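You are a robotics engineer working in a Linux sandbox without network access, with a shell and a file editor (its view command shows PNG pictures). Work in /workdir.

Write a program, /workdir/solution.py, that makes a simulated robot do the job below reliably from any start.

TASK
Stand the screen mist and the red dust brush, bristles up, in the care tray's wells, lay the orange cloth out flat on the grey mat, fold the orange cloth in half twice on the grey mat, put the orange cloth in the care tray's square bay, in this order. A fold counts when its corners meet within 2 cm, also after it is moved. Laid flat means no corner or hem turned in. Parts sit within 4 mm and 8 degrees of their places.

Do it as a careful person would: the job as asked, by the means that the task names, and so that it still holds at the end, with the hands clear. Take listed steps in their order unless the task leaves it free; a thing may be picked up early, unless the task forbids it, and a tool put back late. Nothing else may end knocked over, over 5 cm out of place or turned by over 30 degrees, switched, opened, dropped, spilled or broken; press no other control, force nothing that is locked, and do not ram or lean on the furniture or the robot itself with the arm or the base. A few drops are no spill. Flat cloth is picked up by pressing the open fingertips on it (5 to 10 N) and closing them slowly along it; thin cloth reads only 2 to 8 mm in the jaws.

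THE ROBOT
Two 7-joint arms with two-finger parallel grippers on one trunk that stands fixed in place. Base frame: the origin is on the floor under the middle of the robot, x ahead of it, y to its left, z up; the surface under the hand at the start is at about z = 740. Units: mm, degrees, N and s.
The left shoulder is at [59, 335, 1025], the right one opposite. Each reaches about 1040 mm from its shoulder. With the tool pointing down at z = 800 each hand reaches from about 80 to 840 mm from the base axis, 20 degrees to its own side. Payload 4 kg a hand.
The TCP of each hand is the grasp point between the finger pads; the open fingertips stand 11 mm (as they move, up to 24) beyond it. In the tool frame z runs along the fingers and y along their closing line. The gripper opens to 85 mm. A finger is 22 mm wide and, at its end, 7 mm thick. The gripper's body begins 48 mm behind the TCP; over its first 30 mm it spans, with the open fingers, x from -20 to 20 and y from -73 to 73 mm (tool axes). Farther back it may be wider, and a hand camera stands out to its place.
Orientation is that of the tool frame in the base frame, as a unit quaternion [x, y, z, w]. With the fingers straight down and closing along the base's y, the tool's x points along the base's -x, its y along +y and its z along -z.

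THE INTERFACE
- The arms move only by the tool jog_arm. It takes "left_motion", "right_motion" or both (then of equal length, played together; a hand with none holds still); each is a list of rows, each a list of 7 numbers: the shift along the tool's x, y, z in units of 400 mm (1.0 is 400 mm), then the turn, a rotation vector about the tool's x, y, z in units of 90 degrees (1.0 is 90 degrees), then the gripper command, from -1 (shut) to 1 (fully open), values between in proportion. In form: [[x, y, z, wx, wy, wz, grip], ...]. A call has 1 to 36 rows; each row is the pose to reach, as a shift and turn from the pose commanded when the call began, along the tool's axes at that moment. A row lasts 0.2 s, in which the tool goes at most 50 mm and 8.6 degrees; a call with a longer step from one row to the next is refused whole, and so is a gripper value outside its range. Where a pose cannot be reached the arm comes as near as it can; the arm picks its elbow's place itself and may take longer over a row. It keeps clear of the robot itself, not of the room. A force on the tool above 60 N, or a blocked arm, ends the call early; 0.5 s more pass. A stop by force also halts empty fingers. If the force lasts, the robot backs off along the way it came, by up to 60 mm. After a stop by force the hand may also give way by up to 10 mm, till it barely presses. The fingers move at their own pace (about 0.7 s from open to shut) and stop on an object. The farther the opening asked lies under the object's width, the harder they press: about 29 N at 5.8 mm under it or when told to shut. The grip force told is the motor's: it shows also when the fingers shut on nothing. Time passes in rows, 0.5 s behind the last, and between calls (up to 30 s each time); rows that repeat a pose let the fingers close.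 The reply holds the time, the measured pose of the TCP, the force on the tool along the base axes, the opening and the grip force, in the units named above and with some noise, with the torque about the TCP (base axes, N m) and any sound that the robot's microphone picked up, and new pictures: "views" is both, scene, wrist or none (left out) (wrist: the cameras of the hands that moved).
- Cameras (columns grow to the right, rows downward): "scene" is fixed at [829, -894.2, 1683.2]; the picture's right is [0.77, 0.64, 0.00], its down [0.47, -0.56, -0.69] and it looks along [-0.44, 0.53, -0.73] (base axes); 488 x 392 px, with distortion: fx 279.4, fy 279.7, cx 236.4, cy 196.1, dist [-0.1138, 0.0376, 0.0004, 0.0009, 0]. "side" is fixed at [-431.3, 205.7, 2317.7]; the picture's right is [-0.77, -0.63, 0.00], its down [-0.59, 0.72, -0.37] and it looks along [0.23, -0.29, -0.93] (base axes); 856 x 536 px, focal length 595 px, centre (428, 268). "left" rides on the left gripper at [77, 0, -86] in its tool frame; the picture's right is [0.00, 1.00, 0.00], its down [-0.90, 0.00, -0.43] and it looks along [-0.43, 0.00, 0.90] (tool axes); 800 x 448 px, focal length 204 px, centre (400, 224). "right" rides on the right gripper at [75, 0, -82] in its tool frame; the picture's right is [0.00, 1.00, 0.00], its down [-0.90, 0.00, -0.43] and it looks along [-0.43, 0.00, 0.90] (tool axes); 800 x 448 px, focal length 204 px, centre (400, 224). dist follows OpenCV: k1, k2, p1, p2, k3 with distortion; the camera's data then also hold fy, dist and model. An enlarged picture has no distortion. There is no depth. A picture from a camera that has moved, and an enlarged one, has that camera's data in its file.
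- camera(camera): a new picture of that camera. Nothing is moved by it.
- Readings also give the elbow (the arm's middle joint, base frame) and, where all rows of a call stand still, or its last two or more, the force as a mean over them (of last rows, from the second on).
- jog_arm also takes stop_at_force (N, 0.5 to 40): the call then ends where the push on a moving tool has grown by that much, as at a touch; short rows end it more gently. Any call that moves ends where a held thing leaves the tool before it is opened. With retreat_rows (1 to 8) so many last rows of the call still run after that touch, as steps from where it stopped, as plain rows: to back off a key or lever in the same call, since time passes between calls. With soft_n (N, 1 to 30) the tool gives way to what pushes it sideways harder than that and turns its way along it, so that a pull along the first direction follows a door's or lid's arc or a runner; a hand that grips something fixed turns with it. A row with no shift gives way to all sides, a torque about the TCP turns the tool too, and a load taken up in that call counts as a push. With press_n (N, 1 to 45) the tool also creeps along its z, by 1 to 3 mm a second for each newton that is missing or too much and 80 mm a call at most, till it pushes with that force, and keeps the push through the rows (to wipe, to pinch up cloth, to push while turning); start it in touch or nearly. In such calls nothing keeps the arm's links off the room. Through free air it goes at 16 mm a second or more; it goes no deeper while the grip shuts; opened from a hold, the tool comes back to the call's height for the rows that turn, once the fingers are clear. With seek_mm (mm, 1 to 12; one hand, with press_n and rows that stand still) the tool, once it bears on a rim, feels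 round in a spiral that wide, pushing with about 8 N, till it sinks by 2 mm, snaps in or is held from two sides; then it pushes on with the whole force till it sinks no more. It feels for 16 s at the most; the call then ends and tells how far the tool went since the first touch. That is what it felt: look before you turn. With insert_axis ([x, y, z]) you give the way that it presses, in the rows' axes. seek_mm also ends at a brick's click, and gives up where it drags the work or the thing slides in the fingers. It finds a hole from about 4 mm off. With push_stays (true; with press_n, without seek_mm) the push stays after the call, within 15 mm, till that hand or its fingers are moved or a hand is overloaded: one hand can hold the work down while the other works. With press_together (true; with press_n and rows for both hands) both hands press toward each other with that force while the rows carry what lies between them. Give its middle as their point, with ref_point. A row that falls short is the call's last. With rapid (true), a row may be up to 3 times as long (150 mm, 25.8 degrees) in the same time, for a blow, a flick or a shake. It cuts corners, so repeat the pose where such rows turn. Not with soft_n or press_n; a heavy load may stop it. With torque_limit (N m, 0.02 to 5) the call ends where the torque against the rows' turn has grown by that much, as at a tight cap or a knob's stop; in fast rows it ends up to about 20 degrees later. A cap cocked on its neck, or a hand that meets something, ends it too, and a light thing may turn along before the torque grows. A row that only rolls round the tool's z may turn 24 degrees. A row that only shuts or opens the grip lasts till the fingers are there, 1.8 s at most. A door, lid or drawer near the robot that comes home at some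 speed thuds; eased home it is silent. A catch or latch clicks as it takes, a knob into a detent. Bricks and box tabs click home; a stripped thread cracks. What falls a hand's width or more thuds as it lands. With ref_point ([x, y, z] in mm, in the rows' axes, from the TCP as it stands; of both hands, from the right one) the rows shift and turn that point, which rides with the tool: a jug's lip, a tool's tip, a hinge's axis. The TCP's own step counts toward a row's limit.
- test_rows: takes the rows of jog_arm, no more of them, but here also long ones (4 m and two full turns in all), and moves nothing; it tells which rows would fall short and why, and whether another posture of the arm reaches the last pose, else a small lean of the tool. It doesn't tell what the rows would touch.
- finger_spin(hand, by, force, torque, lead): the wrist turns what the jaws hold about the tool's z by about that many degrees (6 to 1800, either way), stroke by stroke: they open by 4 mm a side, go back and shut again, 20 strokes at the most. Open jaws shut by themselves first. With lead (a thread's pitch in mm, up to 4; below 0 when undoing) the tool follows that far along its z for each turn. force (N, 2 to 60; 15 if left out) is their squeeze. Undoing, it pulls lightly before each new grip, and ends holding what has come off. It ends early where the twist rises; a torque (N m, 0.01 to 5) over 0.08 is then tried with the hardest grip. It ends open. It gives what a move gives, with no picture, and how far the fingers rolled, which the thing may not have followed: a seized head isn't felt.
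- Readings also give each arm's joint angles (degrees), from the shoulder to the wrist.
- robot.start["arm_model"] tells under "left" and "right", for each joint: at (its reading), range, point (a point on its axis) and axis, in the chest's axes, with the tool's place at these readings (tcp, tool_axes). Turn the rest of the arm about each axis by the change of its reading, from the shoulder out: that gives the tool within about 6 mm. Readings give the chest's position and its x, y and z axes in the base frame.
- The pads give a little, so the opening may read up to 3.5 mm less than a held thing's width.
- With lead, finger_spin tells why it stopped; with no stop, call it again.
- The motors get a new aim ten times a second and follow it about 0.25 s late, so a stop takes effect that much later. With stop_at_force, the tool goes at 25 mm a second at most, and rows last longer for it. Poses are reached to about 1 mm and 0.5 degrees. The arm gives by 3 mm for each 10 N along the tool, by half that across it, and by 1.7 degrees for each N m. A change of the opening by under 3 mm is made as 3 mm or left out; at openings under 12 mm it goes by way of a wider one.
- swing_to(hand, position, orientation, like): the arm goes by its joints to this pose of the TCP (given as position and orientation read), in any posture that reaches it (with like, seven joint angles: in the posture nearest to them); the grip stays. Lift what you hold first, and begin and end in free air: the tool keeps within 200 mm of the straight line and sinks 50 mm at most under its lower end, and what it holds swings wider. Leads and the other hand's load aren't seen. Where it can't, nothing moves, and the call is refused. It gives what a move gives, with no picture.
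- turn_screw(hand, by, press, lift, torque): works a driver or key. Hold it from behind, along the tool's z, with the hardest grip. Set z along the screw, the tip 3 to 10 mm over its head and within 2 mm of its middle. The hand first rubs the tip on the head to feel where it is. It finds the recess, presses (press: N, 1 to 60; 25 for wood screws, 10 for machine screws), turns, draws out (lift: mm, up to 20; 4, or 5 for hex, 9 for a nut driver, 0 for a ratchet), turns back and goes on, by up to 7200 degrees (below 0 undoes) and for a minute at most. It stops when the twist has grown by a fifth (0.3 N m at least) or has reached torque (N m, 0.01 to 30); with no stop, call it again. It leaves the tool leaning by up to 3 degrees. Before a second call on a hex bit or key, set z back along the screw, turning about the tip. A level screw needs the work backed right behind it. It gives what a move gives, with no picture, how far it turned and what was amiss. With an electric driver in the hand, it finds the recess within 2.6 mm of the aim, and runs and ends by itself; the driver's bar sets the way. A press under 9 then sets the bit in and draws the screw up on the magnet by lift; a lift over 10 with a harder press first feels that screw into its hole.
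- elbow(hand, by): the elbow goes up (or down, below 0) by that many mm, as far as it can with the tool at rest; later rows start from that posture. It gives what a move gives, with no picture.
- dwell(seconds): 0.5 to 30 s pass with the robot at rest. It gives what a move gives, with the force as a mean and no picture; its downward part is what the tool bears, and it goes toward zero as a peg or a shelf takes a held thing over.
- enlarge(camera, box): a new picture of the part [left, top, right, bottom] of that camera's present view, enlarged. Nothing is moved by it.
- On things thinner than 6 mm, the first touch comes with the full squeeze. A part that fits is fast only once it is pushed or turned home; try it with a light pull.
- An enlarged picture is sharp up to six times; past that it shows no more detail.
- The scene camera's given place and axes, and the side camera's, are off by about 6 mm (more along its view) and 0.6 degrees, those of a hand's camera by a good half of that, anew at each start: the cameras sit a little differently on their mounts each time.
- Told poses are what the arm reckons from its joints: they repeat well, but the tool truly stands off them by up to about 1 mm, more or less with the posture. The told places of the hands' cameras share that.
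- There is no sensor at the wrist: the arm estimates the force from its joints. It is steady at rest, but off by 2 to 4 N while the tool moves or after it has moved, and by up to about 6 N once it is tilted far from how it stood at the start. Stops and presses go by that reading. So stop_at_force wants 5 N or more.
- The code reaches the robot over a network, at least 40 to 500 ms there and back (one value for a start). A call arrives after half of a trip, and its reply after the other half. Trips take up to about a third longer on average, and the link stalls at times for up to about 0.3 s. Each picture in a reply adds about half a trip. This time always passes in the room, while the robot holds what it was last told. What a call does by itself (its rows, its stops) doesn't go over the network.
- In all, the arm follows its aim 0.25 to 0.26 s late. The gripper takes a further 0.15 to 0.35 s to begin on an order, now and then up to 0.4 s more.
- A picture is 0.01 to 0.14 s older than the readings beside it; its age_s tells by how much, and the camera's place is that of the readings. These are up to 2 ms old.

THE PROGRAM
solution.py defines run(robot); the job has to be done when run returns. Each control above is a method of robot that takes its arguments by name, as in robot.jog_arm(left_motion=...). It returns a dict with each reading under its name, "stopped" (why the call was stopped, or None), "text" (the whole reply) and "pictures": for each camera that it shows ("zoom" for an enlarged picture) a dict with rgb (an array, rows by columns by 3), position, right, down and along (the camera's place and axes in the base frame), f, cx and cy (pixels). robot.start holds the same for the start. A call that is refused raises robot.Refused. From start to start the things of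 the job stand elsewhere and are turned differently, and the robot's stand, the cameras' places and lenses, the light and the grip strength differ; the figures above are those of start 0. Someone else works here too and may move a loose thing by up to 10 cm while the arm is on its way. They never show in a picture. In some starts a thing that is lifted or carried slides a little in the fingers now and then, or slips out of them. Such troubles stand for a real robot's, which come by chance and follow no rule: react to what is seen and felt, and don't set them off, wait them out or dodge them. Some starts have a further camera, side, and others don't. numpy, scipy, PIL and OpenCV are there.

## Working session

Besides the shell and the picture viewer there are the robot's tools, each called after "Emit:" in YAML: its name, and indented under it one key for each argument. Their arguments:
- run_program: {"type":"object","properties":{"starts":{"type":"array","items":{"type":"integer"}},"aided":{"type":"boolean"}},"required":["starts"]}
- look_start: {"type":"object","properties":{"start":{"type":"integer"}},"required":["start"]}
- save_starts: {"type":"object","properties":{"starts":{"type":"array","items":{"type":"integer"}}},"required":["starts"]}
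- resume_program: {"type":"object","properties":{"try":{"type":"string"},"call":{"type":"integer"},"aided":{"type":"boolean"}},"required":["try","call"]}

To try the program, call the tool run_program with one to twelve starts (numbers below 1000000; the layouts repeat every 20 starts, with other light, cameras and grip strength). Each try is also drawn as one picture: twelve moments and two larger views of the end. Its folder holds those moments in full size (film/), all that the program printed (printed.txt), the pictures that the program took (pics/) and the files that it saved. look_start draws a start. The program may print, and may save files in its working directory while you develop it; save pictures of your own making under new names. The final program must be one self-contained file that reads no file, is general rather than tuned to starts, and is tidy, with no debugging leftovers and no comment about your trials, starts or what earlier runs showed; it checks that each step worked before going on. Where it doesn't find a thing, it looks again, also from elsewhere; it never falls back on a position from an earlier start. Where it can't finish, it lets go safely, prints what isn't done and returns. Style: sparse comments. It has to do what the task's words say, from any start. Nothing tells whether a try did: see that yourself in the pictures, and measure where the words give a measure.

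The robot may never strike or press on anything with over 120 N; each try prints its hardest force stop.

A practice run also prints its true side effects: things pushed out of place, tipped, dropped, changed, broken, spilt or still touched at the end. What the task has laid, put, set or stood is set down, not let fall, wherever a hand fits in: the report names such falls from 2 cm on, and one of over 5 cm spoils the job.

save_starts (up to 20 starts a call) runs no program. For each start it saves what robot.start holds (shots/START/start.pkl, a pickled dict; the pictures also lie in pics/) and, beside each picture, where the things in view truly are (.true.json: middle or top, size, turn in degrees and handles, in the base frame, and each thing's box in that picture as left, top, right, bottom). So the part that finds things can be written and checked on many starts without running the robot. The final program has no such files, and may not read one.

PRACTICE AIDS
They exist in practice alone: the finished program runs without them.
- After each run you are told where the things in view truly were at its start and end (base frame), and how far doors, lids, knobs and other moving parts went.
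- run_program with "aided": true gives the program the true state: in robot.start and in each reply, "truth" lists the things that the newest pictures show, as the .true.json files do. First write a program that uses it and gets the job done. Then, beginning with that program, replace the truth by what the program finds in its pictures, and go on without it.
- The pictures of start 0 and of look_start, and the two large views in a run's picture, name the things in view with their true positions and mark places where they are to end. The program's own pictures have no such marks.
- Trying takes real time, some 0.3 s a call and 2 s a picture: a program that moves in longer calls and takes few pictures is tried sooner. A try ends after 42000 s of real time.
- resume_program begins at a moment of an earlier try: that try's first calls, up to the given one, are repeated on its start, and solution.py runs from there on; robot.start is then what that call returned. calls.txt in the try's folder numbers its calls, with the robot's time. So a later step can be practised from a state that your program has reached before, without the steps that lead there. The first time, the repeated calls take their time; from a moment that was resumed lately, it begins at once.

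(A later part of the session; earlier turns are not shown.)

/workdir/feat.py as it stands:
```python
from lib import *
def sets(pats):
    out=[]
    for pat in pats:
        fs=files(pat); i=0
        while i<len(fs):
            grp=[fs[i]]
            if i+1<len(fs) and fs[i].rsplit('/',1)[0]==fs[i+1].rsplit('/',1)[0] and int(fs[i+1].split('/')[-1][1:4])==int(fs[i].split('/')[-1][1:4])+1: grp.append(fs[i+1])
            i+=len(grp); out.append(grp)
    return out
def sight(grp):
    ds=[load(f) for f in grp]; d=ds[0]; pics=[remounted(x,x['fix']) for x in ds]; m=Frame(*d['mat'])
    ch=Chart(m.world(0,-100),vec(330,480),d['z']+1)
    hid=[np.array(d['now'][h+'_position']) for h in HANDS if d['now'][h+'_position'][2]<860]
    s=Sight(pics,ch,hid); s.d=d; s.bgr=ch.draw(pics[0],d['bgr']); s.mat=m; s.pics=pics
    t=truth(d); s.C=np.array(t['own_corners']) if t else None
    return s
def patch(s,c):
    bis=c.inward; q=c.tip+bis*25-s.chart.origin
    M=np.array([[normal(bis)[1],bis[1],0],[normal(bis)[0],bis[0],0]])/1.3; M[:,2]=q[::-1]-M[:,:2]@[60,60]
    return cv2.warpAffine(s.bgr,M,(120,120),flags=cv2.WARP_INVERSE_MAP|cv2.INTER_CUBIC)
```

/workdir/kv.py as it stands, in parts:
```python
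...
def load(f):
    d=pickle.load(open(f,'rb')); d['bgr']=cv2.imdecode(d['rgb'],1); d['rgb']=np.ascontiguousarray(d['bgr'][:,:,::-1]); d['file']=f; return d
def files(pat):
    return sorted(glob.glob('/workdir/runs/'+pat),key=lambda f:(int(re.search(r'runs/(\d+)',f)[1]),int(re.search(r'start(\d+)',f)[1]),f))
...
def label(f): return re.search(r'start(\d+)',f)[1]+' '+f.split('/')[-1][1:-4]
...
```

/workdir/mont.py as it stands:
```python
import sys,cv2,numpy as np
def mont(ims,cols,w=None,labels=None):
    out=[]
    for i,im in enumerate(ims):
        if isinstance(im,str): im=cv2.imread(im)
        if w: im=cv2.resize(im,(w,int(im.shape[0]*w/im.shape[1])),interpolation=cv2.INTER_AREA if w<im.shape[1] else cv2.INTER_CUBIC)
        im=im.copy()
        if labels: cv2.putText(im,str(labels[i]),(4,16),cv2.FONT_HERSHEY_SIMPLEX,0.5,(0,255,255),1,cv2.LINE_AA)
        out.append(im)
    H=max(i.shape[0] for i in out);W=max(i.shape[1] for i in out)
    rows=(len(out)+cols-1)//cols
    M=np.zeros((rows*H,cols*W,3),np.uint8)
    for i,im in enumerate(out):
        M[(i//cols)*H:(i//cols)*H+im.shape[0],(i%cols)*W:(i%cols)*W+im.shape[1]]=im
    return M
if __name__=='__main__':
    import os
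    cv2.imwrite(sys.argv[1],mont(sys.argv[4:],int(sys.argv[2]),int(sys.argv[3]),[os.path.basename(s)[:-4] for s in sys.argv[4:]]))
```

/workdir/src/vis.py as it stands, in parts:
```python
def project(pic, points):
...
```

```bash
cd /workdir && python3 story.py 043; cat tmp/v4.py; cat tmp/zv.py; cat mock.py | head -80
```

```text
0: o23/27 r51-@27 o24/27 r66+@36 TRAIL o42/43 l51+@45 <279.86> LAY_AWAY [open_up ] o44/48 l51/r51+@58 <291.12> LAY_AWAY o37/37 r51+@72 TRAIL o24/26 l51+@81 <285.3> LAY_AWAY [open_up ] o28/32 r51+@95 TRAIL o31/34 l51+@104 <249.73> LAY_AWAY [open_up ] o37/40 r51+@118 TRAIL GIVEUP cap
1: o20/23 r51+@23 TRAIL o47/48 l51+@32 <309.62> LAY_AWAY [open_up ] o51/53 l51/r51+@45 <272.17> LAY_AWAY o69/70 l51/r51+@58 <281.61> LAY_AWAY o85/88 l51/r51+@71 <281.84> LAY_AWAY o87/89 l51/r51+@84 <280.51> o91/92 o98/100 o99/100 SMOOTH FLAT [[651, -165, 741], [355, -152, 747], [369, 144, 741], [ l46/r46+@116 [fold_once T] o49/51 FOLD1 [1, 6] l46/r46+@131 [fold_again T] o29/32 FOLD2 128 [[622, -50, 742], [621, -69, 741], [677, 31, 741],
3: o19/22 r51+@23 TRAIL o48/51 l51+@32 <323.49> LAY_AWAY [open_up ] o59/62 l51/r51+@45 <243.77> o69/73 l51/r51+@61 <232.12> LAY_AWAY o59/64 l51/r51+@74 <219.8> LAY_AWAY o47/52 l51/r51+@87 <236.69> LAY_AWAY o53/56 l51/r51+@100 <209.95> LAY_AWAY o55/59 l51/r51+@113 <239.59> LAY_AWAY o67/70 l51/r51+@126 <270.92> LAY_AWAY GIVEUP cap
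4: o19/22 r51+@23 RECOVER o25/30 r51-@33 o25/30 r66-@46 o24/28 r80+@55 TRAIL o26/27 l51+@64 <206.2> LAY_AWAY [open_up ] o38/41 r51+@78 TRAIL o30/33 l51+@87 <262.7> LAY_AWAY [open_up ] o36/40 r51+@101 TRAIL o29/32 l51+@110 <304.21> LAY_AWAY [open_up ] GIVEUP cap
5: o20/23 r51+@23 TRAIL o35/37 l51+@32 <230.83> LAY_AWAY [open_up ] o63/65 l51/r51+@45 <352.58> LAY_AWAY o45/48 l51/r51+@58 <279.55> LAY_AWAY o64/66 l51/r51+@71 <277.2> o96/100 o98/100 o98/100 SMOOTH FLAT [[765, 104, 742], [466, 104, 741], [465, -194, 741], [7 l46/r46+@102 [fold_once T] o49/51 FOLD1 [6, 3] l46/r46+@117 SLIPPED RECOVER o32/35
8: o22/24 r51+@23 TRAIL o47/47 l51+@32 <311.04> LAY_AWAY [open_up ] o50/51 l51/r51-@49 o45/47 l66/r66+@57 <259.52> LAY_AWAY o71/73 l51/r51+@70 <279.73> o89/91 o93/96 o95/98 SMOOTH o97/100 o98/100 SMOOTH l51/r51+@114 <279.58> o94/96 o98/100 o98/100 SMOOTH GIVEUP cap
10: o20/24 r51+@23 TRAIL o29/30 l51+@32 <186.29> LAY_AWAY [open_up ] o26/28 r51+@46 TRAIL o30/33 l51+@55 <337.62> LAY_AWAY [open_up ] o36/40 r51+@69 TRAIL o28/30 l51+@78 <289.14> LAY_AWAY [open_up ] o36/40 r51+@92 TRAIL o28/30 l51+@101 <285.55> LAY_AWAY [open_up ] o38/43 r51+@115 TRAIL GIVEUP cap
11: o23/25 r51-@27 o23/24 r66-@41 o23/24 r80+@50 TRAIL o23/24 l51+@59 <205.92> LAY_AWAY [open_up ] o23/27 r51+@73 RECOVER o32/36 r51+@86 TRAIL o32/34 l51+@95 <307.47> LAY_AWAY [open_up ] o50/53 l51/r51+@108 <264.24> LAY_AWAY o45/48 l51/r51+@121 <375.96> GIVEUP cap
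12: o19/23 r51+@23 TRAIL o32/34 l51+@32 <247.44> LAY_AWAY [open_up ] o59/62 l51/r51+@45 <285.01> o63/67 l51/r51+@61 <278.13> LAY_AWAY o80/84 l51/r51+@74 <256.66> LAY_AWAY o78/82 l51/r51+@87 <282.31> o88/92 l51/r51+@103 <282.13> o89/92 l51/r51+@119 <280.32> GIVEUP cap
14: o19/22 r51+@23 TRAIL o29/31 l51+@32 <325.87> LAY_AWAY [open_up ] o39/42 r51+@46 TRAIL o37/39 l51+@55 <365.2> LAY_AWAY [open_up ] o40/43 r51+@69 TRAIL o37/40 l51+@78 <344.57> LAY_AWAY [open_up ] o51/54 l51/r51+@91 <376.06> LAY_AWAY o41/44 !108(joint 4 at its end (1 ) r51-@109 o41/44 !121(joint 4 at its end (1 ) r66-@122 GIVEUP cap
16: o21/23 r51+@23 TRAIL o37/39 l51+@32 <317.16> LAY_AWAY [open_up ] o57/60 l51/r51+@45 <271.69> o81/85 l51/r51+@61 <279.2> LAY_AWAY o85/89 l51/r51+@74 <274.22> o84/88 l51/r51+@90 <279.19> LAY_AWAY o85/88 l51/r51+@103 <284.27> o88/91 l51/r51+@119 <278.68> LAY_AWAY GIVEUP cap
19: o20/22 r51+@23 TRAIL o34/33 l51+@32 <247.88> LAY_AWAY [open_up ] o37/40 r51+@46 TRAIL o32/32 l51+@55 <330.69> LAY_AWAY [open_up ] o28/33 r51+@69 TRAIL o33/34 l51+@78 <292.03> LAY_AWAY [open_up ] o35/38 r51+@92 TRAIL o42/43 l51+@101 <215.04> LAY_AWAY [open_up ] GIVEUP cap
import sys,re; sys.path.insert(0,'/workdir')
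from tv import *
run=sys.argv[1]; cols=int(sys.argv[2]); W=int(sys.argv[3])
ims=[];lab=[]
for spec in sys.argv[4:]:
    k,*rng=spec.split(':'); lo,hi=(map(int,rng) if rng else (0,9999))
    d=f'/workdir/runs/{run}_start{k}'; P={};n=0
    for l in open(d+'/log.txt'):
        m=re.match(r'#(\d+)',l)
        if m and ('enla' in l): n=int(m[1])
        m=re.match(r'\s+PINCH (\w+) start \[(-?\d+), (-?\d+)\] out (-?\d+) span ([\d.]+)',l)
        if m: P.setdefault(n,[]).append([float(x) for x in m.groups()[1:]])
    for g in sets([f'{run}_start{k}/k*look*']):
        n=int(g[-1].split('/')[-1][1:4])
        if not lo<=n<=hi: continue
        im,s=top(g); im=im.copy(); ch=s.chart; H,Wd=ch.shape
        def px(p): q=np.array(p[:2])-ch.origin; return (int(Wd-1-q[1]-170),int(H-1-q[0]-70))
        for x,y,o,sp in P.get(n,[]):
            w=toward(o)
            for sg in(1,-1):
                c=vec(x,y)+sg*w*(sp/2+3.5); cv2.line(im,px(c+normal(w)*11),px(c-normal(w)*11),(255,255,255) if sg>0 else (255,0,255),5)
        ims.append(im[20:,:-60]); lab.append(label(g[0]).split('_')[0]+' %d'%(100*s.open))
cv2.imwrite('/workdir/tmp/a.png',mont(ims,cols,W,lab)); print(len(ims))
# pictures cropped round the cloth: zv.py cols width glob...
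import sys; sys.path.insert(0,'/workdir')
from kv import *
fs=[]
for p in sys.argv[3:]: fs+=files(p)
fs=sorted(fs); ims=[]
for f in fs:
    d=load(f); im=marked(d); r,g,b=[d['rgb'][...,i].astype(int) for i in range(3)]
    m=(r-g>30)&(g>0.3*r); ys,xs=np.nonzero(m)
    if len(xs)<50: ims.append(cv2.resize(im,(640,480))); continue
    x0,x1=np.percentile(xs,[0.3,99.7]); y0,y1=np.percentile(ys,[0.3,99.7]); cx,cy=(x0+x1)/2,(y0+y1)/2; s=max((x1-x0)/2,(y1-y0)/2*4/3)*1.15+15
    M=np.array([[320/s,0,320-cx*320/s],[0,320/s,240-cy*320/s]])
    ims.append(cv2.warpAffine(im,M,(640,480),flags=cv2.INTER_CUBIC))
cv2.imwrite('/workdir/tmp/a.png',mont(ims,int(sys.argv[1]),int(sys.argv[2]),[label(f) for f in fs]))
"""Kinematic stand-in for smoke tests: flat rendering, no physics."""
import sys,os,pickle,json,glob,runpy,numpy as np,cv2
from scipy.spatial.transform import Rotation as R
class Robot:
    class Refused(Exception): pass
    def __init__(s,k,ns):
        s.start=pickle.load(open(f'/workdir/shots/{k}/start.pkl','rb')); T={}
        for f in glob.glob(f'/workdir/shots/{k}/pics/*.true.json'):
            for t in json.load(open(f))['things']: T[t['name']]=t
        s.T=T; s.start['truth']=list(T.values()); s.ns=ns
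        s.p={h:np.array(s.start[h+'_position']) for h in('left','right')}
        s.r={h:R.from_quat(s.start[h+'_orientation']) for h in s.p}; s.w={h:85. for h in s.p}; s.t=0
        s.cam={h:{k:s.r[h].inv().apply(np.array(s.start['pictures'][h][k])-(s.p[h] if k=='position' else 0)) for k in('position','right','down','along')} for h in s.p}
        s.arm={h:ns['Arm'](s.start,h) for h in s.p}
        c=np.array(T['orange cloth']['centre'][:2]); s.poly=c+np.array([[-80,0],[0,-110],[80,0],[0,110]])
        m=np.array(T['grey mat']['top'][:2]); s.m=m
        mode=os.environ.get('CLOTH',''); s.heap=s.poly; s.npic=0
        if mode=='flat': s.poly=m+np.array([[-1,-1],[1,-1],[1,1],[-1,1]])*148
        if mode=='half': s.poly=m+np.array([[-1,-1],[float(os.environ.get("X",0)),-1],[float(os.environ.get("X",0)),1],[-1,1]])*148
        if mode=='kite': s.poly=m+np.array([[-40,-250],[50,60],[-40,140],[-130,60]])
    def reply(s,pics=None):
        d={'stopped':None,'text':'','time_s':round(s.t,1),'truth':s.start['truth'],'pictures':pics or {}}
        for h in s.p:
            d.update({h+'_position':s.p[h].tolist(),h+'_orientation':s.r[h].as_quat().tolist(),h+'_grip_width':max(s.w[h],float(os.environ.get('W',2))),h+'_grip_force':0,h+'_contact_force':[0,0,0],h+'_joint angles':[0,25,0,90,0,65,0]})
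        return d
    def jog_arm(s,**kw):
        for h in s.p:
            rows=kw.get(h+'_motion')
            if rows is None: continue
            rows=np.array(rows); assert len(rows)<=36
            st=np.diff(np.vstack([np.zeros(7),rows]),axis=0); rr=R.from_rotvec(np.vstack([np.zeros(3),rows[:,3:6]])*90,degrees=True)
            if np.linalg.norm(st[:,:3],axis=1).max()*400>50.01 or np.degrees((rr[:-1].inv()*rr[1:]).magnitude()).max()>8.6: print('refused'); raise s.Refused('step')
            P=s.p[h]+s.r[h].apply(rows[:,:3]*400); Rs=s.r[h]*rr[1:]
            for i in sorted({len(rows)//3,2*len(rows)//3,len(rows)-1}):
                q,miss=s.arm[h].posture(P[i],s.ns['tilt_of'](Rs[i]))
                if miss>2: print('UNREACHABLE',h,P[i].round(),s.ns['tilt_of'](Rs[i]).round(),q.round(),round(miss))
            s.p[h]=P[-1]; s.r[h]=Rs[-1]; s.w[h]=(rows[-1,6]+1)*42.5; n=len(rows)
        s.t+=n*.2+.7
        return s.reply()
    def swing_to(s,hand,position,orientation,like=None):
        s.p[hand]=np.array(position); s.r[hand]=R.from_quat(orientation); s.t+=8; return s.reply()
    def dwell(s,seconds): s.t+=seconds; return s.reply()
    def elbow(s,hand,by): return s.reply()
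    def render(s,h,f,cx,cy):
        p={k:s.r[h].apply(v)+(s.p[h] if k=='position' else 0) for k,v in s.cam[h].items()}; p.update(f=f,cx=cx,cy=cy)
        v,u=np.mgrid[:448,:800]+.5; d=p['along']+((u-cx)/f)[...,None]*p['right']+((v-cy)/f)[...,None]*p['down']
        xy=(p['position']+d*(740-p['position'][2])/np.minimum(d[...,2:],-1e-3))[...,:2]; q=xy-s.m
        im=np.full((448,800,3),(110,100,90),np.uint8)
        im[(q[...,0]>-222)&(q[...,0]<480)&(q[...,1]<455)&(q[...,1]>-1400)]=(50,95,72)
        im[(abs(q[...,0])<190)&(abs(q[...,1])<200)]=(125,125,128)
        ins=np.ones((448,800),bool)
        s.npic+=1; poly=s.heap if s.npic<=int(os.environ.get('NH',9)) else s.poly
        for a,b in zip(poly,np.roll(poly,-1,0)): ins&=(b[0]-a[0])*(xy[...,1]-a[1])-(b[1]-a[1])*(xy[...,0]-a[0])>0
        im[ins]=(170,85,30); p['rgb']=im; return p
    def camera(s,camera): return s.reply({camera:s.render(camera,204.5,400,224)})
    def enlarge(s,camera,box):
        k=min(800/(box[2]-box[0]),448/(box[3]-box[1]))
        return s.reply({'zoom':s.render(camera,204.5*k,400-((box[0]+box[2])/2-400)*k,224-((box[1]+box[3])/2-224)*k)})
os.makedirs('/workdir/tmp/mock',exist_ok=True); os.chdir('/workdir/tmp/mock')
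for k in sys.argv[1:]:
    for f in glob.glob('*'): os.remove(f)
    ns=runpy.run_path('/workdir/solution.py'); print('start',k); r=Robot(int(k),ns); ns['run'](r); print('sim time',round(r.t))
    if os.path.exists('log.txt'): os.system("grep -A30 CRASH log.txt")
```

```bash
cd /workdir && python3 tmp/v4.py 043 7 270 12 16 3
```

```text
25
```

View /workdir/tmp/a.png

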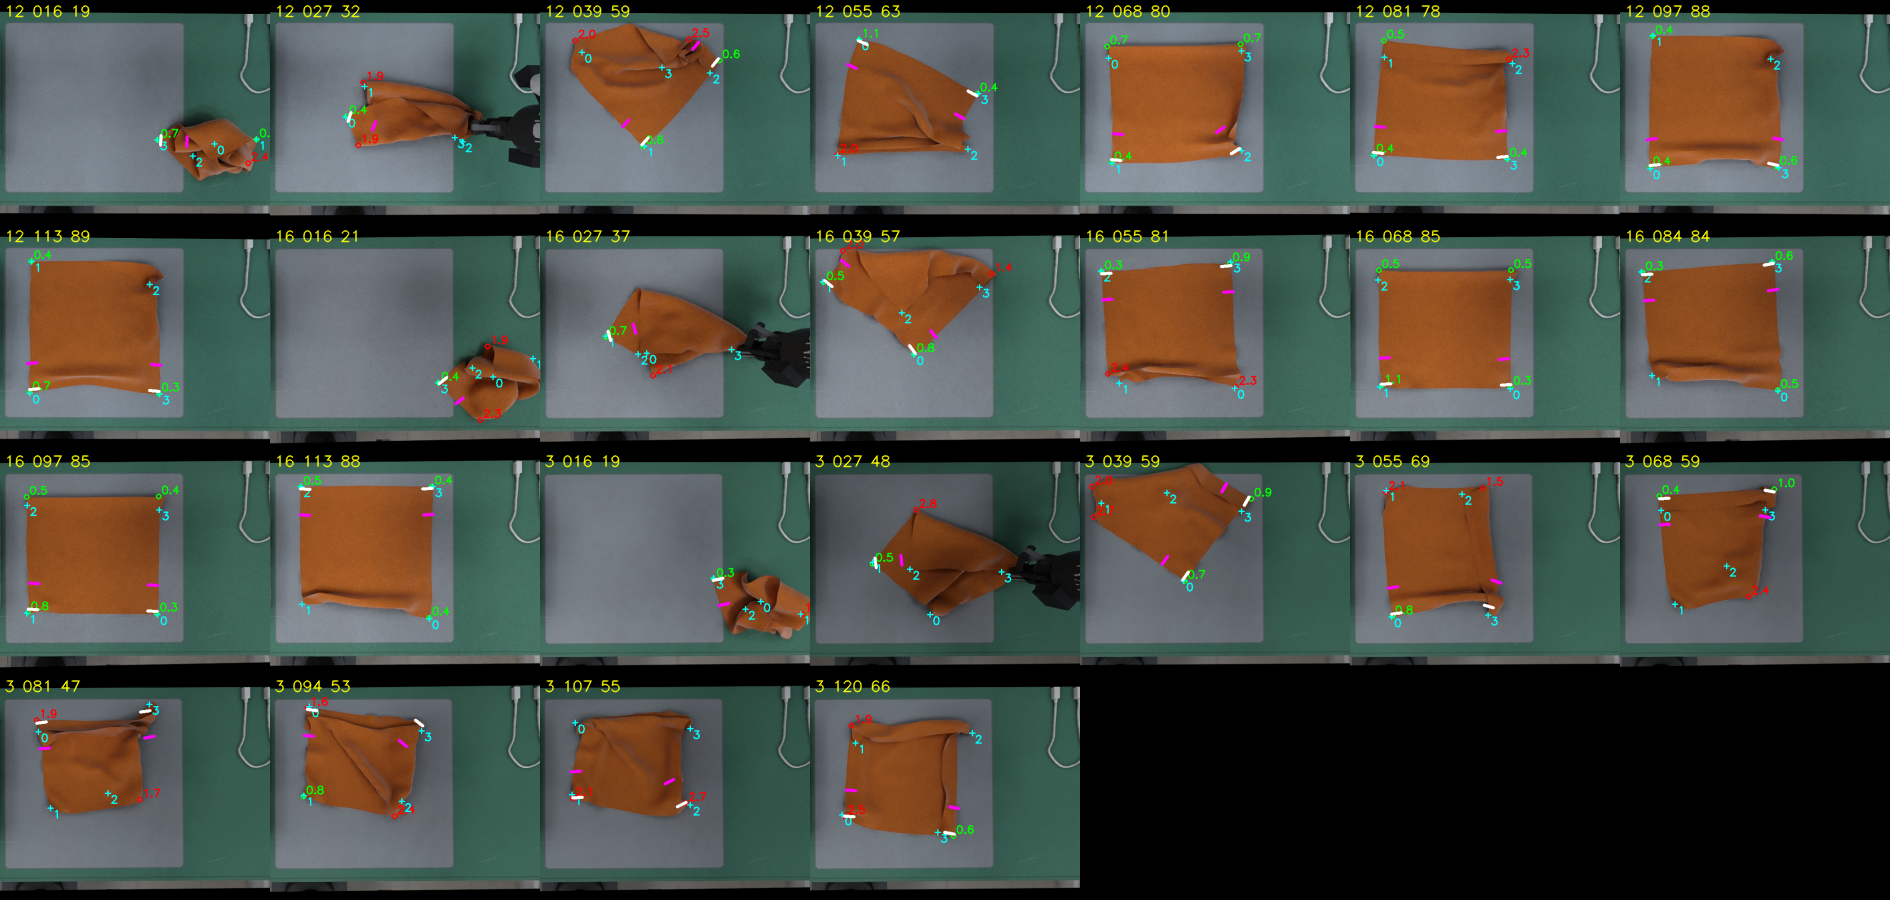

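```bash
cd /workdir && grep -h OPEN runs/043_start16/log.txt runs/043_start8/log.txt runs/043_start12/log.txt; python3 tmp/v4.py 043 7 270 4 11 8
```

```text
OPEN 21/23 box [-98, -280] 36 [63.3, 99.5] gap 54.6 fill 0.761
OPEN 37/39 box [-15, -91] -29 [90.9, 137.7] gap 110.7 fill 0.670
OPEN 57/60 box [120, -6] -35 [124.4, 148.8] gap 129.5 fill 0.690
OPEN 81/85 box [13, 11] 2 [139.5, 145.0] gap 40.0 fill 0.891
OPEN 85/89 box [8, -2] 0 [131.5, 147.7] gap 7.4 fill 0.981
OPEN 84/88 box [7, 5] 3 [142.3, 146.8] gap 49.8 fill 0.893
OPEN 85/88 box [6, 3] 0 [130.5, 148.0] gap 7.4 fill 0.982
OPEN 88/91 box [15, -3] 0 [145.9, 147.4] gap 30.0 fill 0.915
OPEN 22/24 box [-98, -278] 10 [72.2, 98.6] gap 66.6 fill 0.695
OPEN 47/47 box [-62, -80] 10 [85.4, 167.3] gap 66.5 fill 0.734
OPEN 50/51 box [103, 6] -38 [123.2, 140.5] gap 147.8 fill 0.642
OPEN 45/47 box [105, 2] -38 [119.1, 139.2] gap 142.0 fill 0.604
OPEN 71/73 box [26, -13] 2 [118.4, 147.3] gap 32.8 fill 0.907
OPEN 89/91 box [17, -4] -1 [144.6, 148.6] gap 18.8 fill 0.924
OPEN 93/96 box [0, -10] -4 [148.6, 149.6] gap 20.4 fill 0.934
OPEN 95/98 box [4, -10] -3 [148.2, 149.7] gap 16.0 fill 0.952
OPEN 97/100 box [-3, -13] -4 [149.7, 149.1] gap 16.7 fill 0.970
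OPEN 98/100 box [1, -13] -4 [150.6, 149.3] gap 17.4 fill 0.969
OPEN 94/96 box [12, 4] 0 [147.8, 149.3] gap 16.8 fill 0.948
OPEN 98/100 box [-1, -3] -2 [150.1, 149.6] gap 17.4 fill 0.969
OPEN 98/100 box [1, -2] -2 [150.8, 149.0] gap 17.3 fill 0.971
OPEN 19/23 box [-94, -253] 7 [63.7, 107.4] gap 60.2 fill 0.629
OPEN 32/34 box [-8, -110] 2 [70.7, 150.8] gap 70.1 fill 0.680
OPEN 59/62 box [99, -13] -44 [128.0, 137.8] gap 103.5 fill 0.745
OPEN 63/67 box [-2, -6] -11 [129.8, 146.3] gap 63.5 fill 0.745
OPEN 80/84 box [9, -3] 1 [131.1, 148.4] gap 24.2 fill 0.922
OPEN 78/82 box [13, 2] -3 [127.3, 148.3] gap 24.6 fill 0.925
OPEN 88/92 box [13, -1] 0 [146.4, 146.4] gap 39.0 fill 0.920
OPEN 89/92 box [13, -1] 0 [146.6, 145.8] gap 40.2 fill 0.925
31
```

View /workdir/tmp/a.png

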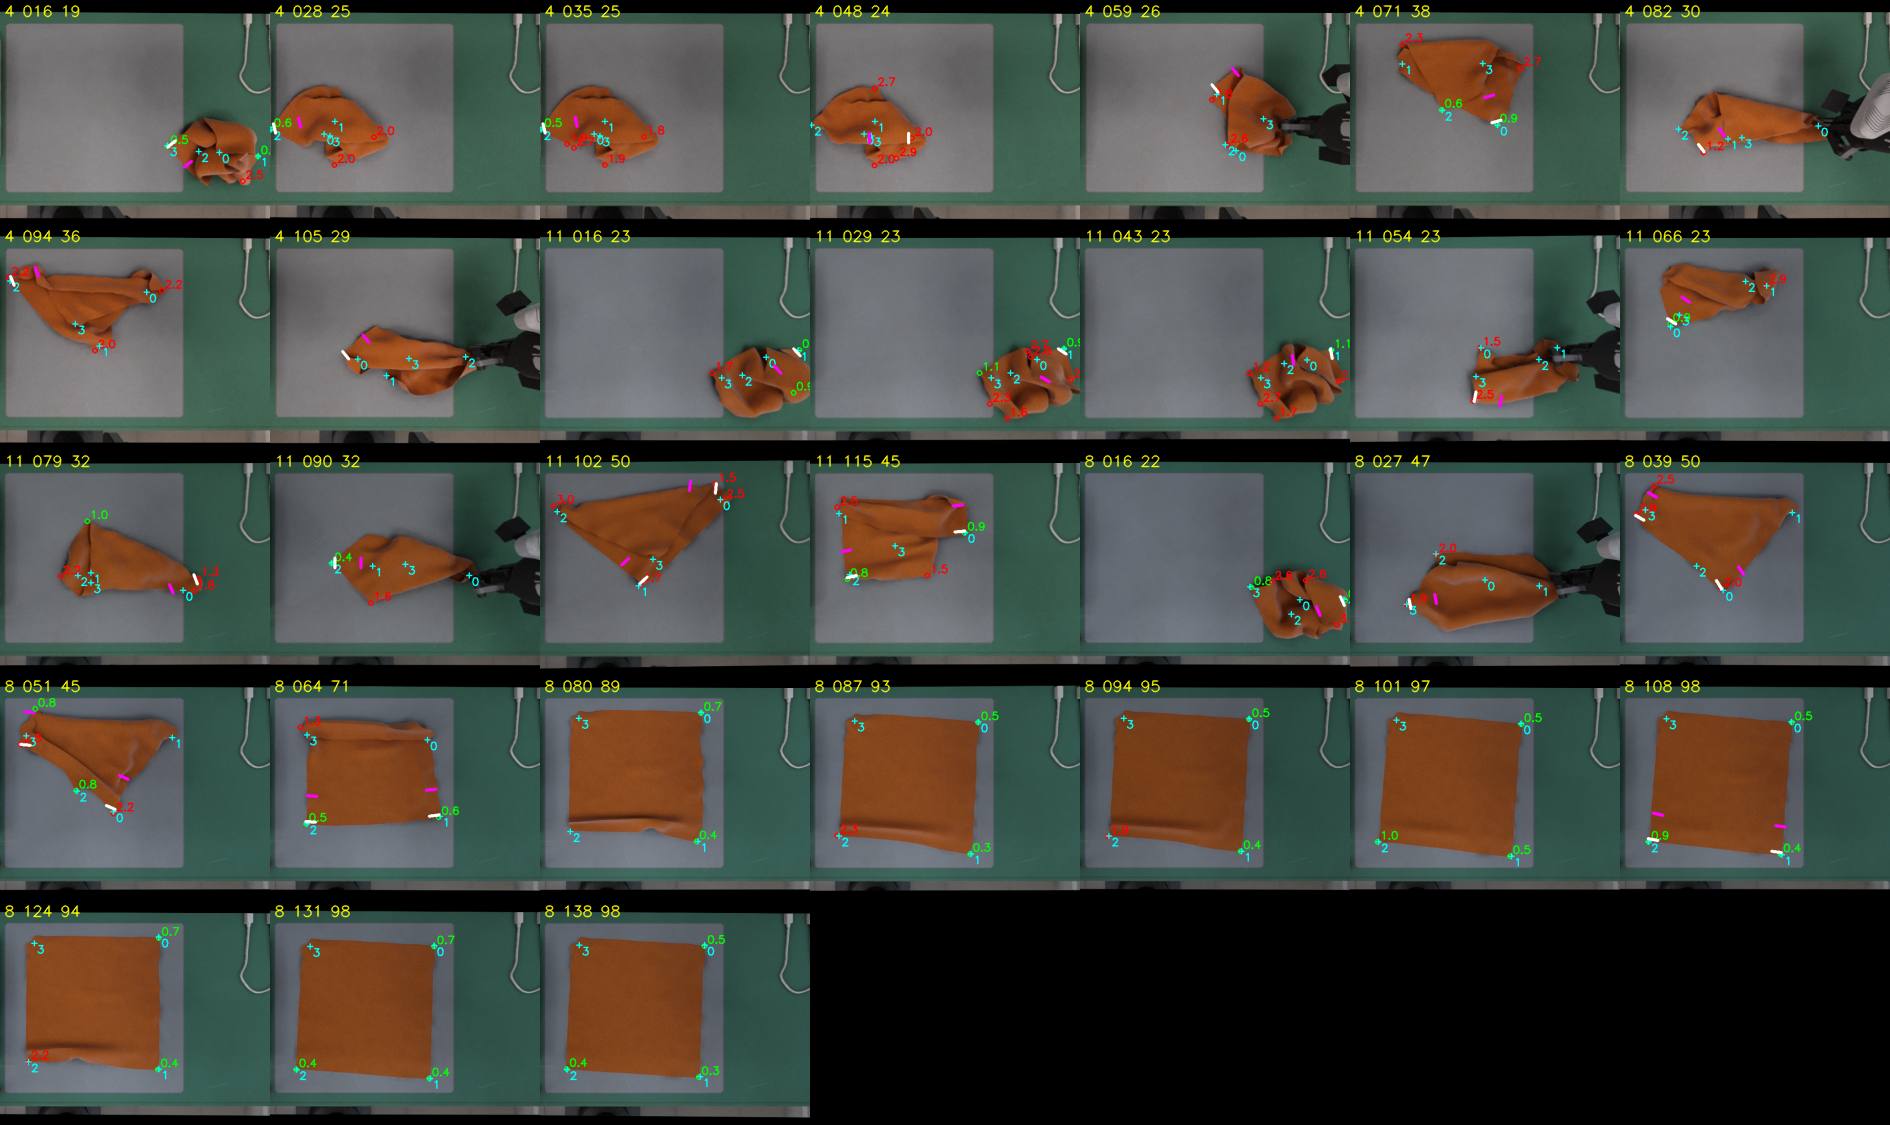

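```bash
cd /workdir && cat kv.py tv.py; ls runs/043_start8/ | tr '\n' ' '; cat > tmp/zc.py <<'EOF'
# zoom on a true corner: zc.py cols width glob:corner ...
import sys; sys.path.insert(0,'/workdir')
from kv import *
ims=[];lab=[]
for spec in sys.argv[3:]:
    p,c=spec.rsplit(':',1)
    for f in files(p):
        d=load(f); t=[t for t in d['now']['truth'] if t['name']=='orange cloth'][0]
        P=np.array(t['own_corners'][int(c)],float); uv=project(d,P); s=d['f']*45/((P-d['position'])@d['along'])
        M=np.array([[240/s,0,240-uv[0]*240/s],[0,240/s,240-uv[1]*240/s]])
        im=cv2.warpAffine(d['rgb'],M,(480,480),flags=cv2.INTER_CUBIC); im=np.clip(im*1.5,0,255).astype(np.uint8)
        cv2.circle(im,(240,240),4,(0,255,255),1); ims.append(im); lab.append(label(f)+' z%.0f'%P[2])
cv2.imwrite('/workdir/tmp/a.png',mont(ims,int(sys.argv[1]),int(sys.argv[2]),lab))
EOF
python3 tmp/zc.py 4 400 '043_start8/k13[78]*:3' '043_start8/k06[34]*:3' '043_start12/k11[23]*:2' '043_start12/k06[78]*:2'
```

```text
import pickle,glob,cv2,numpy as np,re,sys
from mont import mont
def load(f):
    d=pickle.load(open(f,'rb')); d['bgr']=cv2.imdecode(d['rgb'],1); d['rgb']=np.ascontiguousarray(d['bgr'][:,:,::-1]); d['file']=f; return d
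def files(pat):
    return sorted(glob.glob('/workdir/runs/'+pat),key=lambda f:(int(re.search(r'runs/(\d+)',f)[1]),int(re.search(r'start(\d+)',f)[1]),f))
def proj(pic,P):
    d=np.asarray(P,float)-pic['position']
    return np.stack([pic['cx']+pic['f']*(d@pic['right'])/(d@pic['along']),pic['cy']+pic['f']*(d@pic['down'])/(d@pic['along'])],-1)
def truth(d,name='orange cloth'):
    for t in d['now'].get('truth') or []:
        if t['name']==name: return t
def marked(d):
    im=d['bgr'].copy(); t=truth(d)
    if t:
        for i,(u,v) in enumerate(proj(d,t['own_corners'])):
            if abs(u)<5000 and abs(v)<5000:
                cv2.circle(im,(int(u),int(v)),7,(255,255,0),1); cv2.putText(im,str(i),(int(u)+8,int(v)),0,0.6,(255,255,0),2)
    return im
def label(f): return re.search(r'start(\d+)',f)[1]+' '+f.split('/')[-1][1:-4]
if __name__=='__main__':
    fs=[]
    for p in sys.argv[3:]: fs+=files(p)
    if len(sys.argv)>4: fs=sorted(fs,key=lambda f:(int(re.search(r'runs/(\d+)',f)[1]),int(re.search(r'start(\d+)',f)[1]),f))
    cv2.imwrite('/workdir/tmp/a.png',mont([marked(load(f)) for f in fs],int(sys.argv[1]),int(sys.argv[2]),[label(f) for f in fs]))
# top-down viewer of looks: python3 tv.py cols width 'glob'...
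from feat import *
import sys
def top(grp,which=0):
    s=sight(grp); ch=s.chart
    im=ch.draw(s.pics[which if which<len(s.pics) else 0],load(grp[which if which<len(grp) else 0])['bgr']).copy()
    im=np.ascontiguousarray(im[::-1,::-1])
    H,W=im.shape[:2]
    def px(p): q=(np.array(p[:2])-ch.origin); return (int(W-1-q[1]),int(H-1-q[0]))
    for c in s.corners:
        if c.doubt<3:
            col=(0,255,0) if c.doubt<1.15 else (0,0,255)
            cv2.circle(im,px(c.tip),5,col,2); cv2.putText(im,'%.1f'%c.doubt,tuple(np.add(px(c.tip),(6,-6)).tolist()),0,0.8,col,2)
    if s.C is not None:
        for i,p in enumerate(s.C):
            cv2.drawMarker(im,px(p),(255,255,0),cv2.MARKER_CROSS,12,2); cv2.putText(im,str(i),tuple(np.add(px(p),(6,22)).tolist()),0,0.8,(255,255,0),2)
    return im[70:-70,170:-130],s
if __name__=='__main__':
    gs=sets(sys.argv[3:]); ims=[];lab=[]
    for g in gs:
        try: im,s=top(g)
        except Exception as e: print(g,e); continue
        ims.append(im); lab.append(label(g[0]).split('_')[0]+('' if len(g)>1 else ' held'))
    cv2.imwrite('/workdir/tmp/a.png',mont(ims,int(sys.argv[1]),int(sys.argv[2]),lab))
calls.txt film film.png k004_survey_l.pkl k005_survey_r.pkl k007_survey_l.pkl k008_survey_r.pkl k010_survey_l.pkl k011_survey_r.pkl k013_survey_l.pkl k014_survey_r.pkl k016_look_l.pkl k017_look_r.pkl k027_look_l.pkl k039_look_l.pkl k040_look_r.pkl k051_look_l.pkl k052_look_r.pkl k064_look_l.pkl k065_look_r.pkl k080_look_l.pkl k081_look_r.pkl k087_look_l.pkl k088_look_r.pkl k094_look_l.pkl k095_look_r.pkl k101_look_l.pkl k102_look_r.pkl k108_look_l.pkl k109_look_r.pkl k124_look_l.pkl k125_look_r.pkl k131_look_l.pkl k132_look_r.pkl k138_look_l.pkl k139_look_r.pkl log.txt pics printed.txt solution.py Traceback (most recent call last):
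  File "/workdir/tmp/zc.py", line 9, in <module>
    P=np.array(t['own_corners'][int(c)],float); uv=project(d,P); s=d['f']*45/((P-d['position'])@d['along'])
                                                   ^^^^^^^
NameError: name 'project' is not defined. Did you mean: 'property'?
```

View /workdir/tmp/a.png

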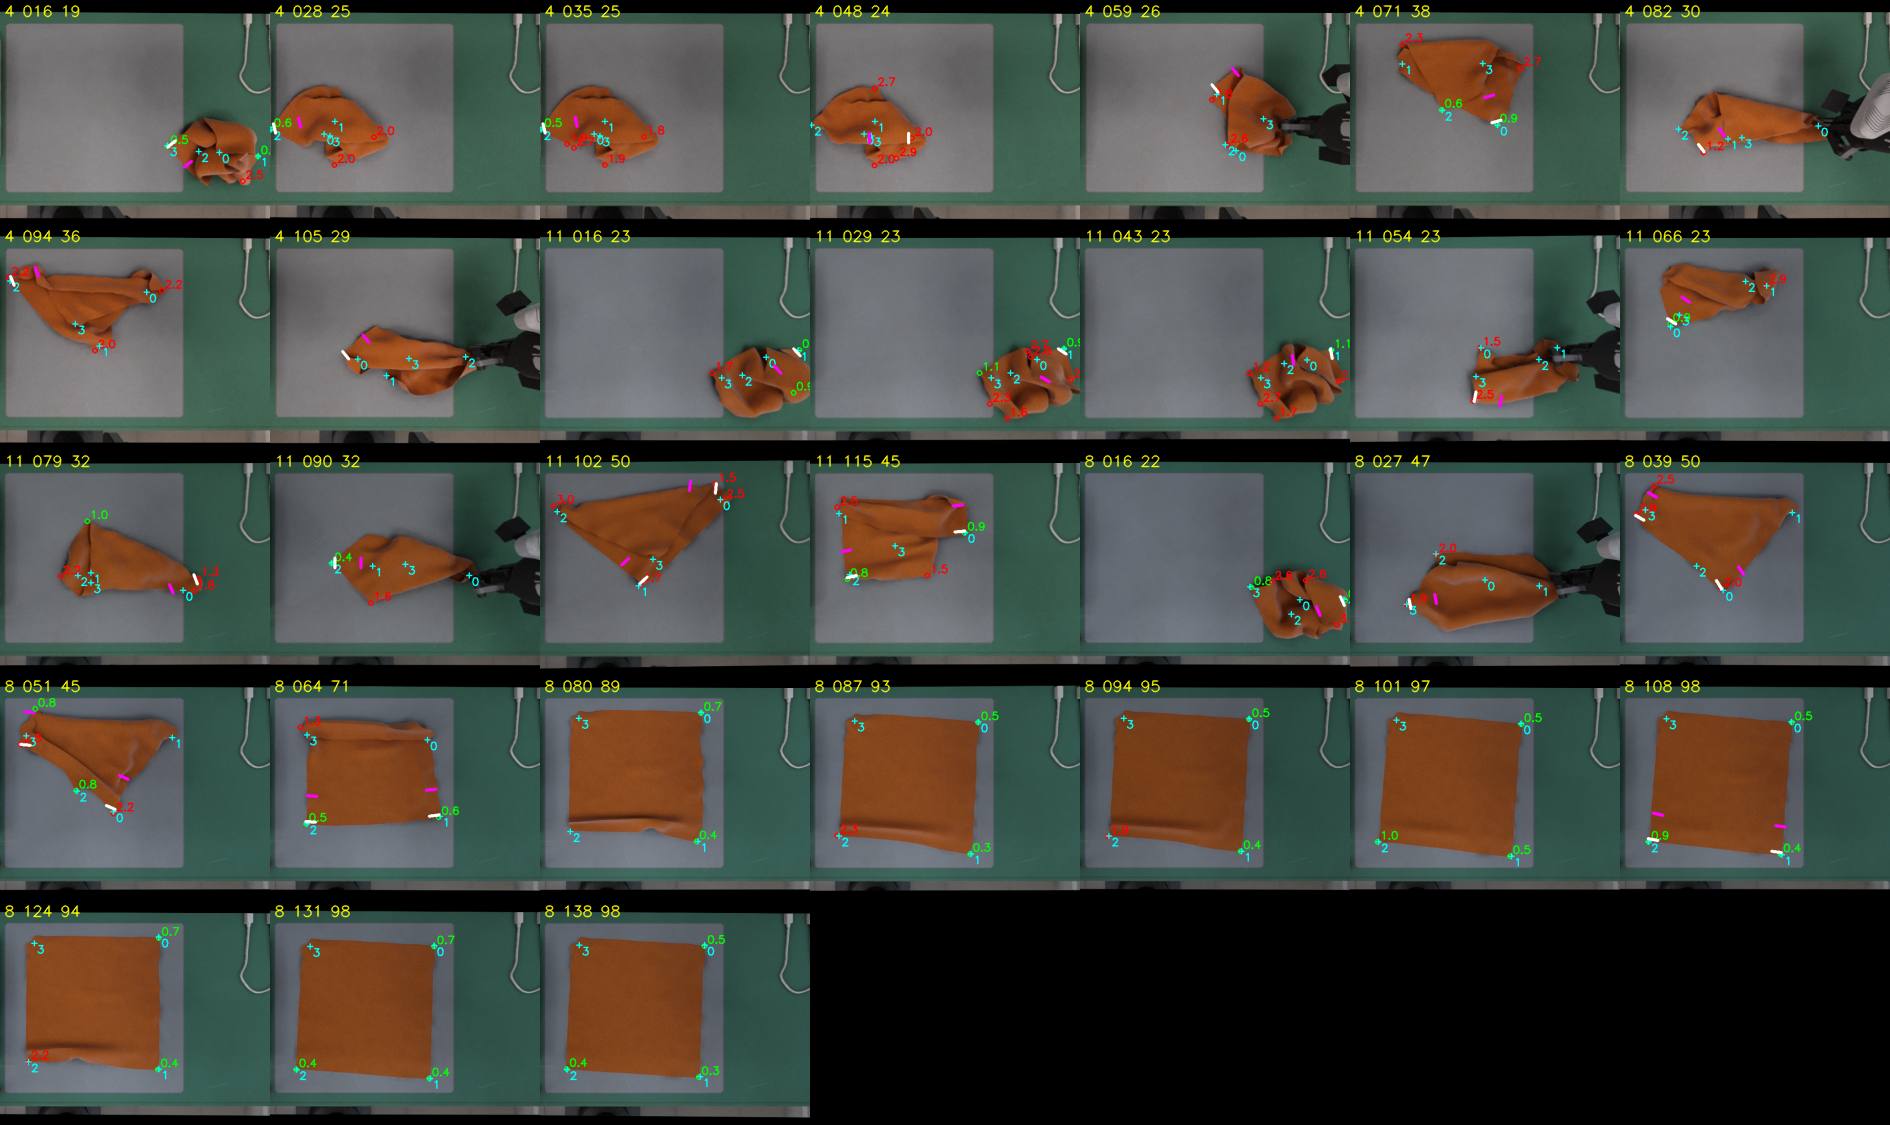

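```bash
cd /workdir && sed -i 's/project(d,P)/proj(d,P)/' tmp/zc.py && python3 tmp/zc.py 4 360 '043_start8/k13[89]*:3' '043_start8/k06[45]*:3' '043_start12/k11[34]*:2' '043_start12/k06[89]*:2'
```

```text
(no output)
```

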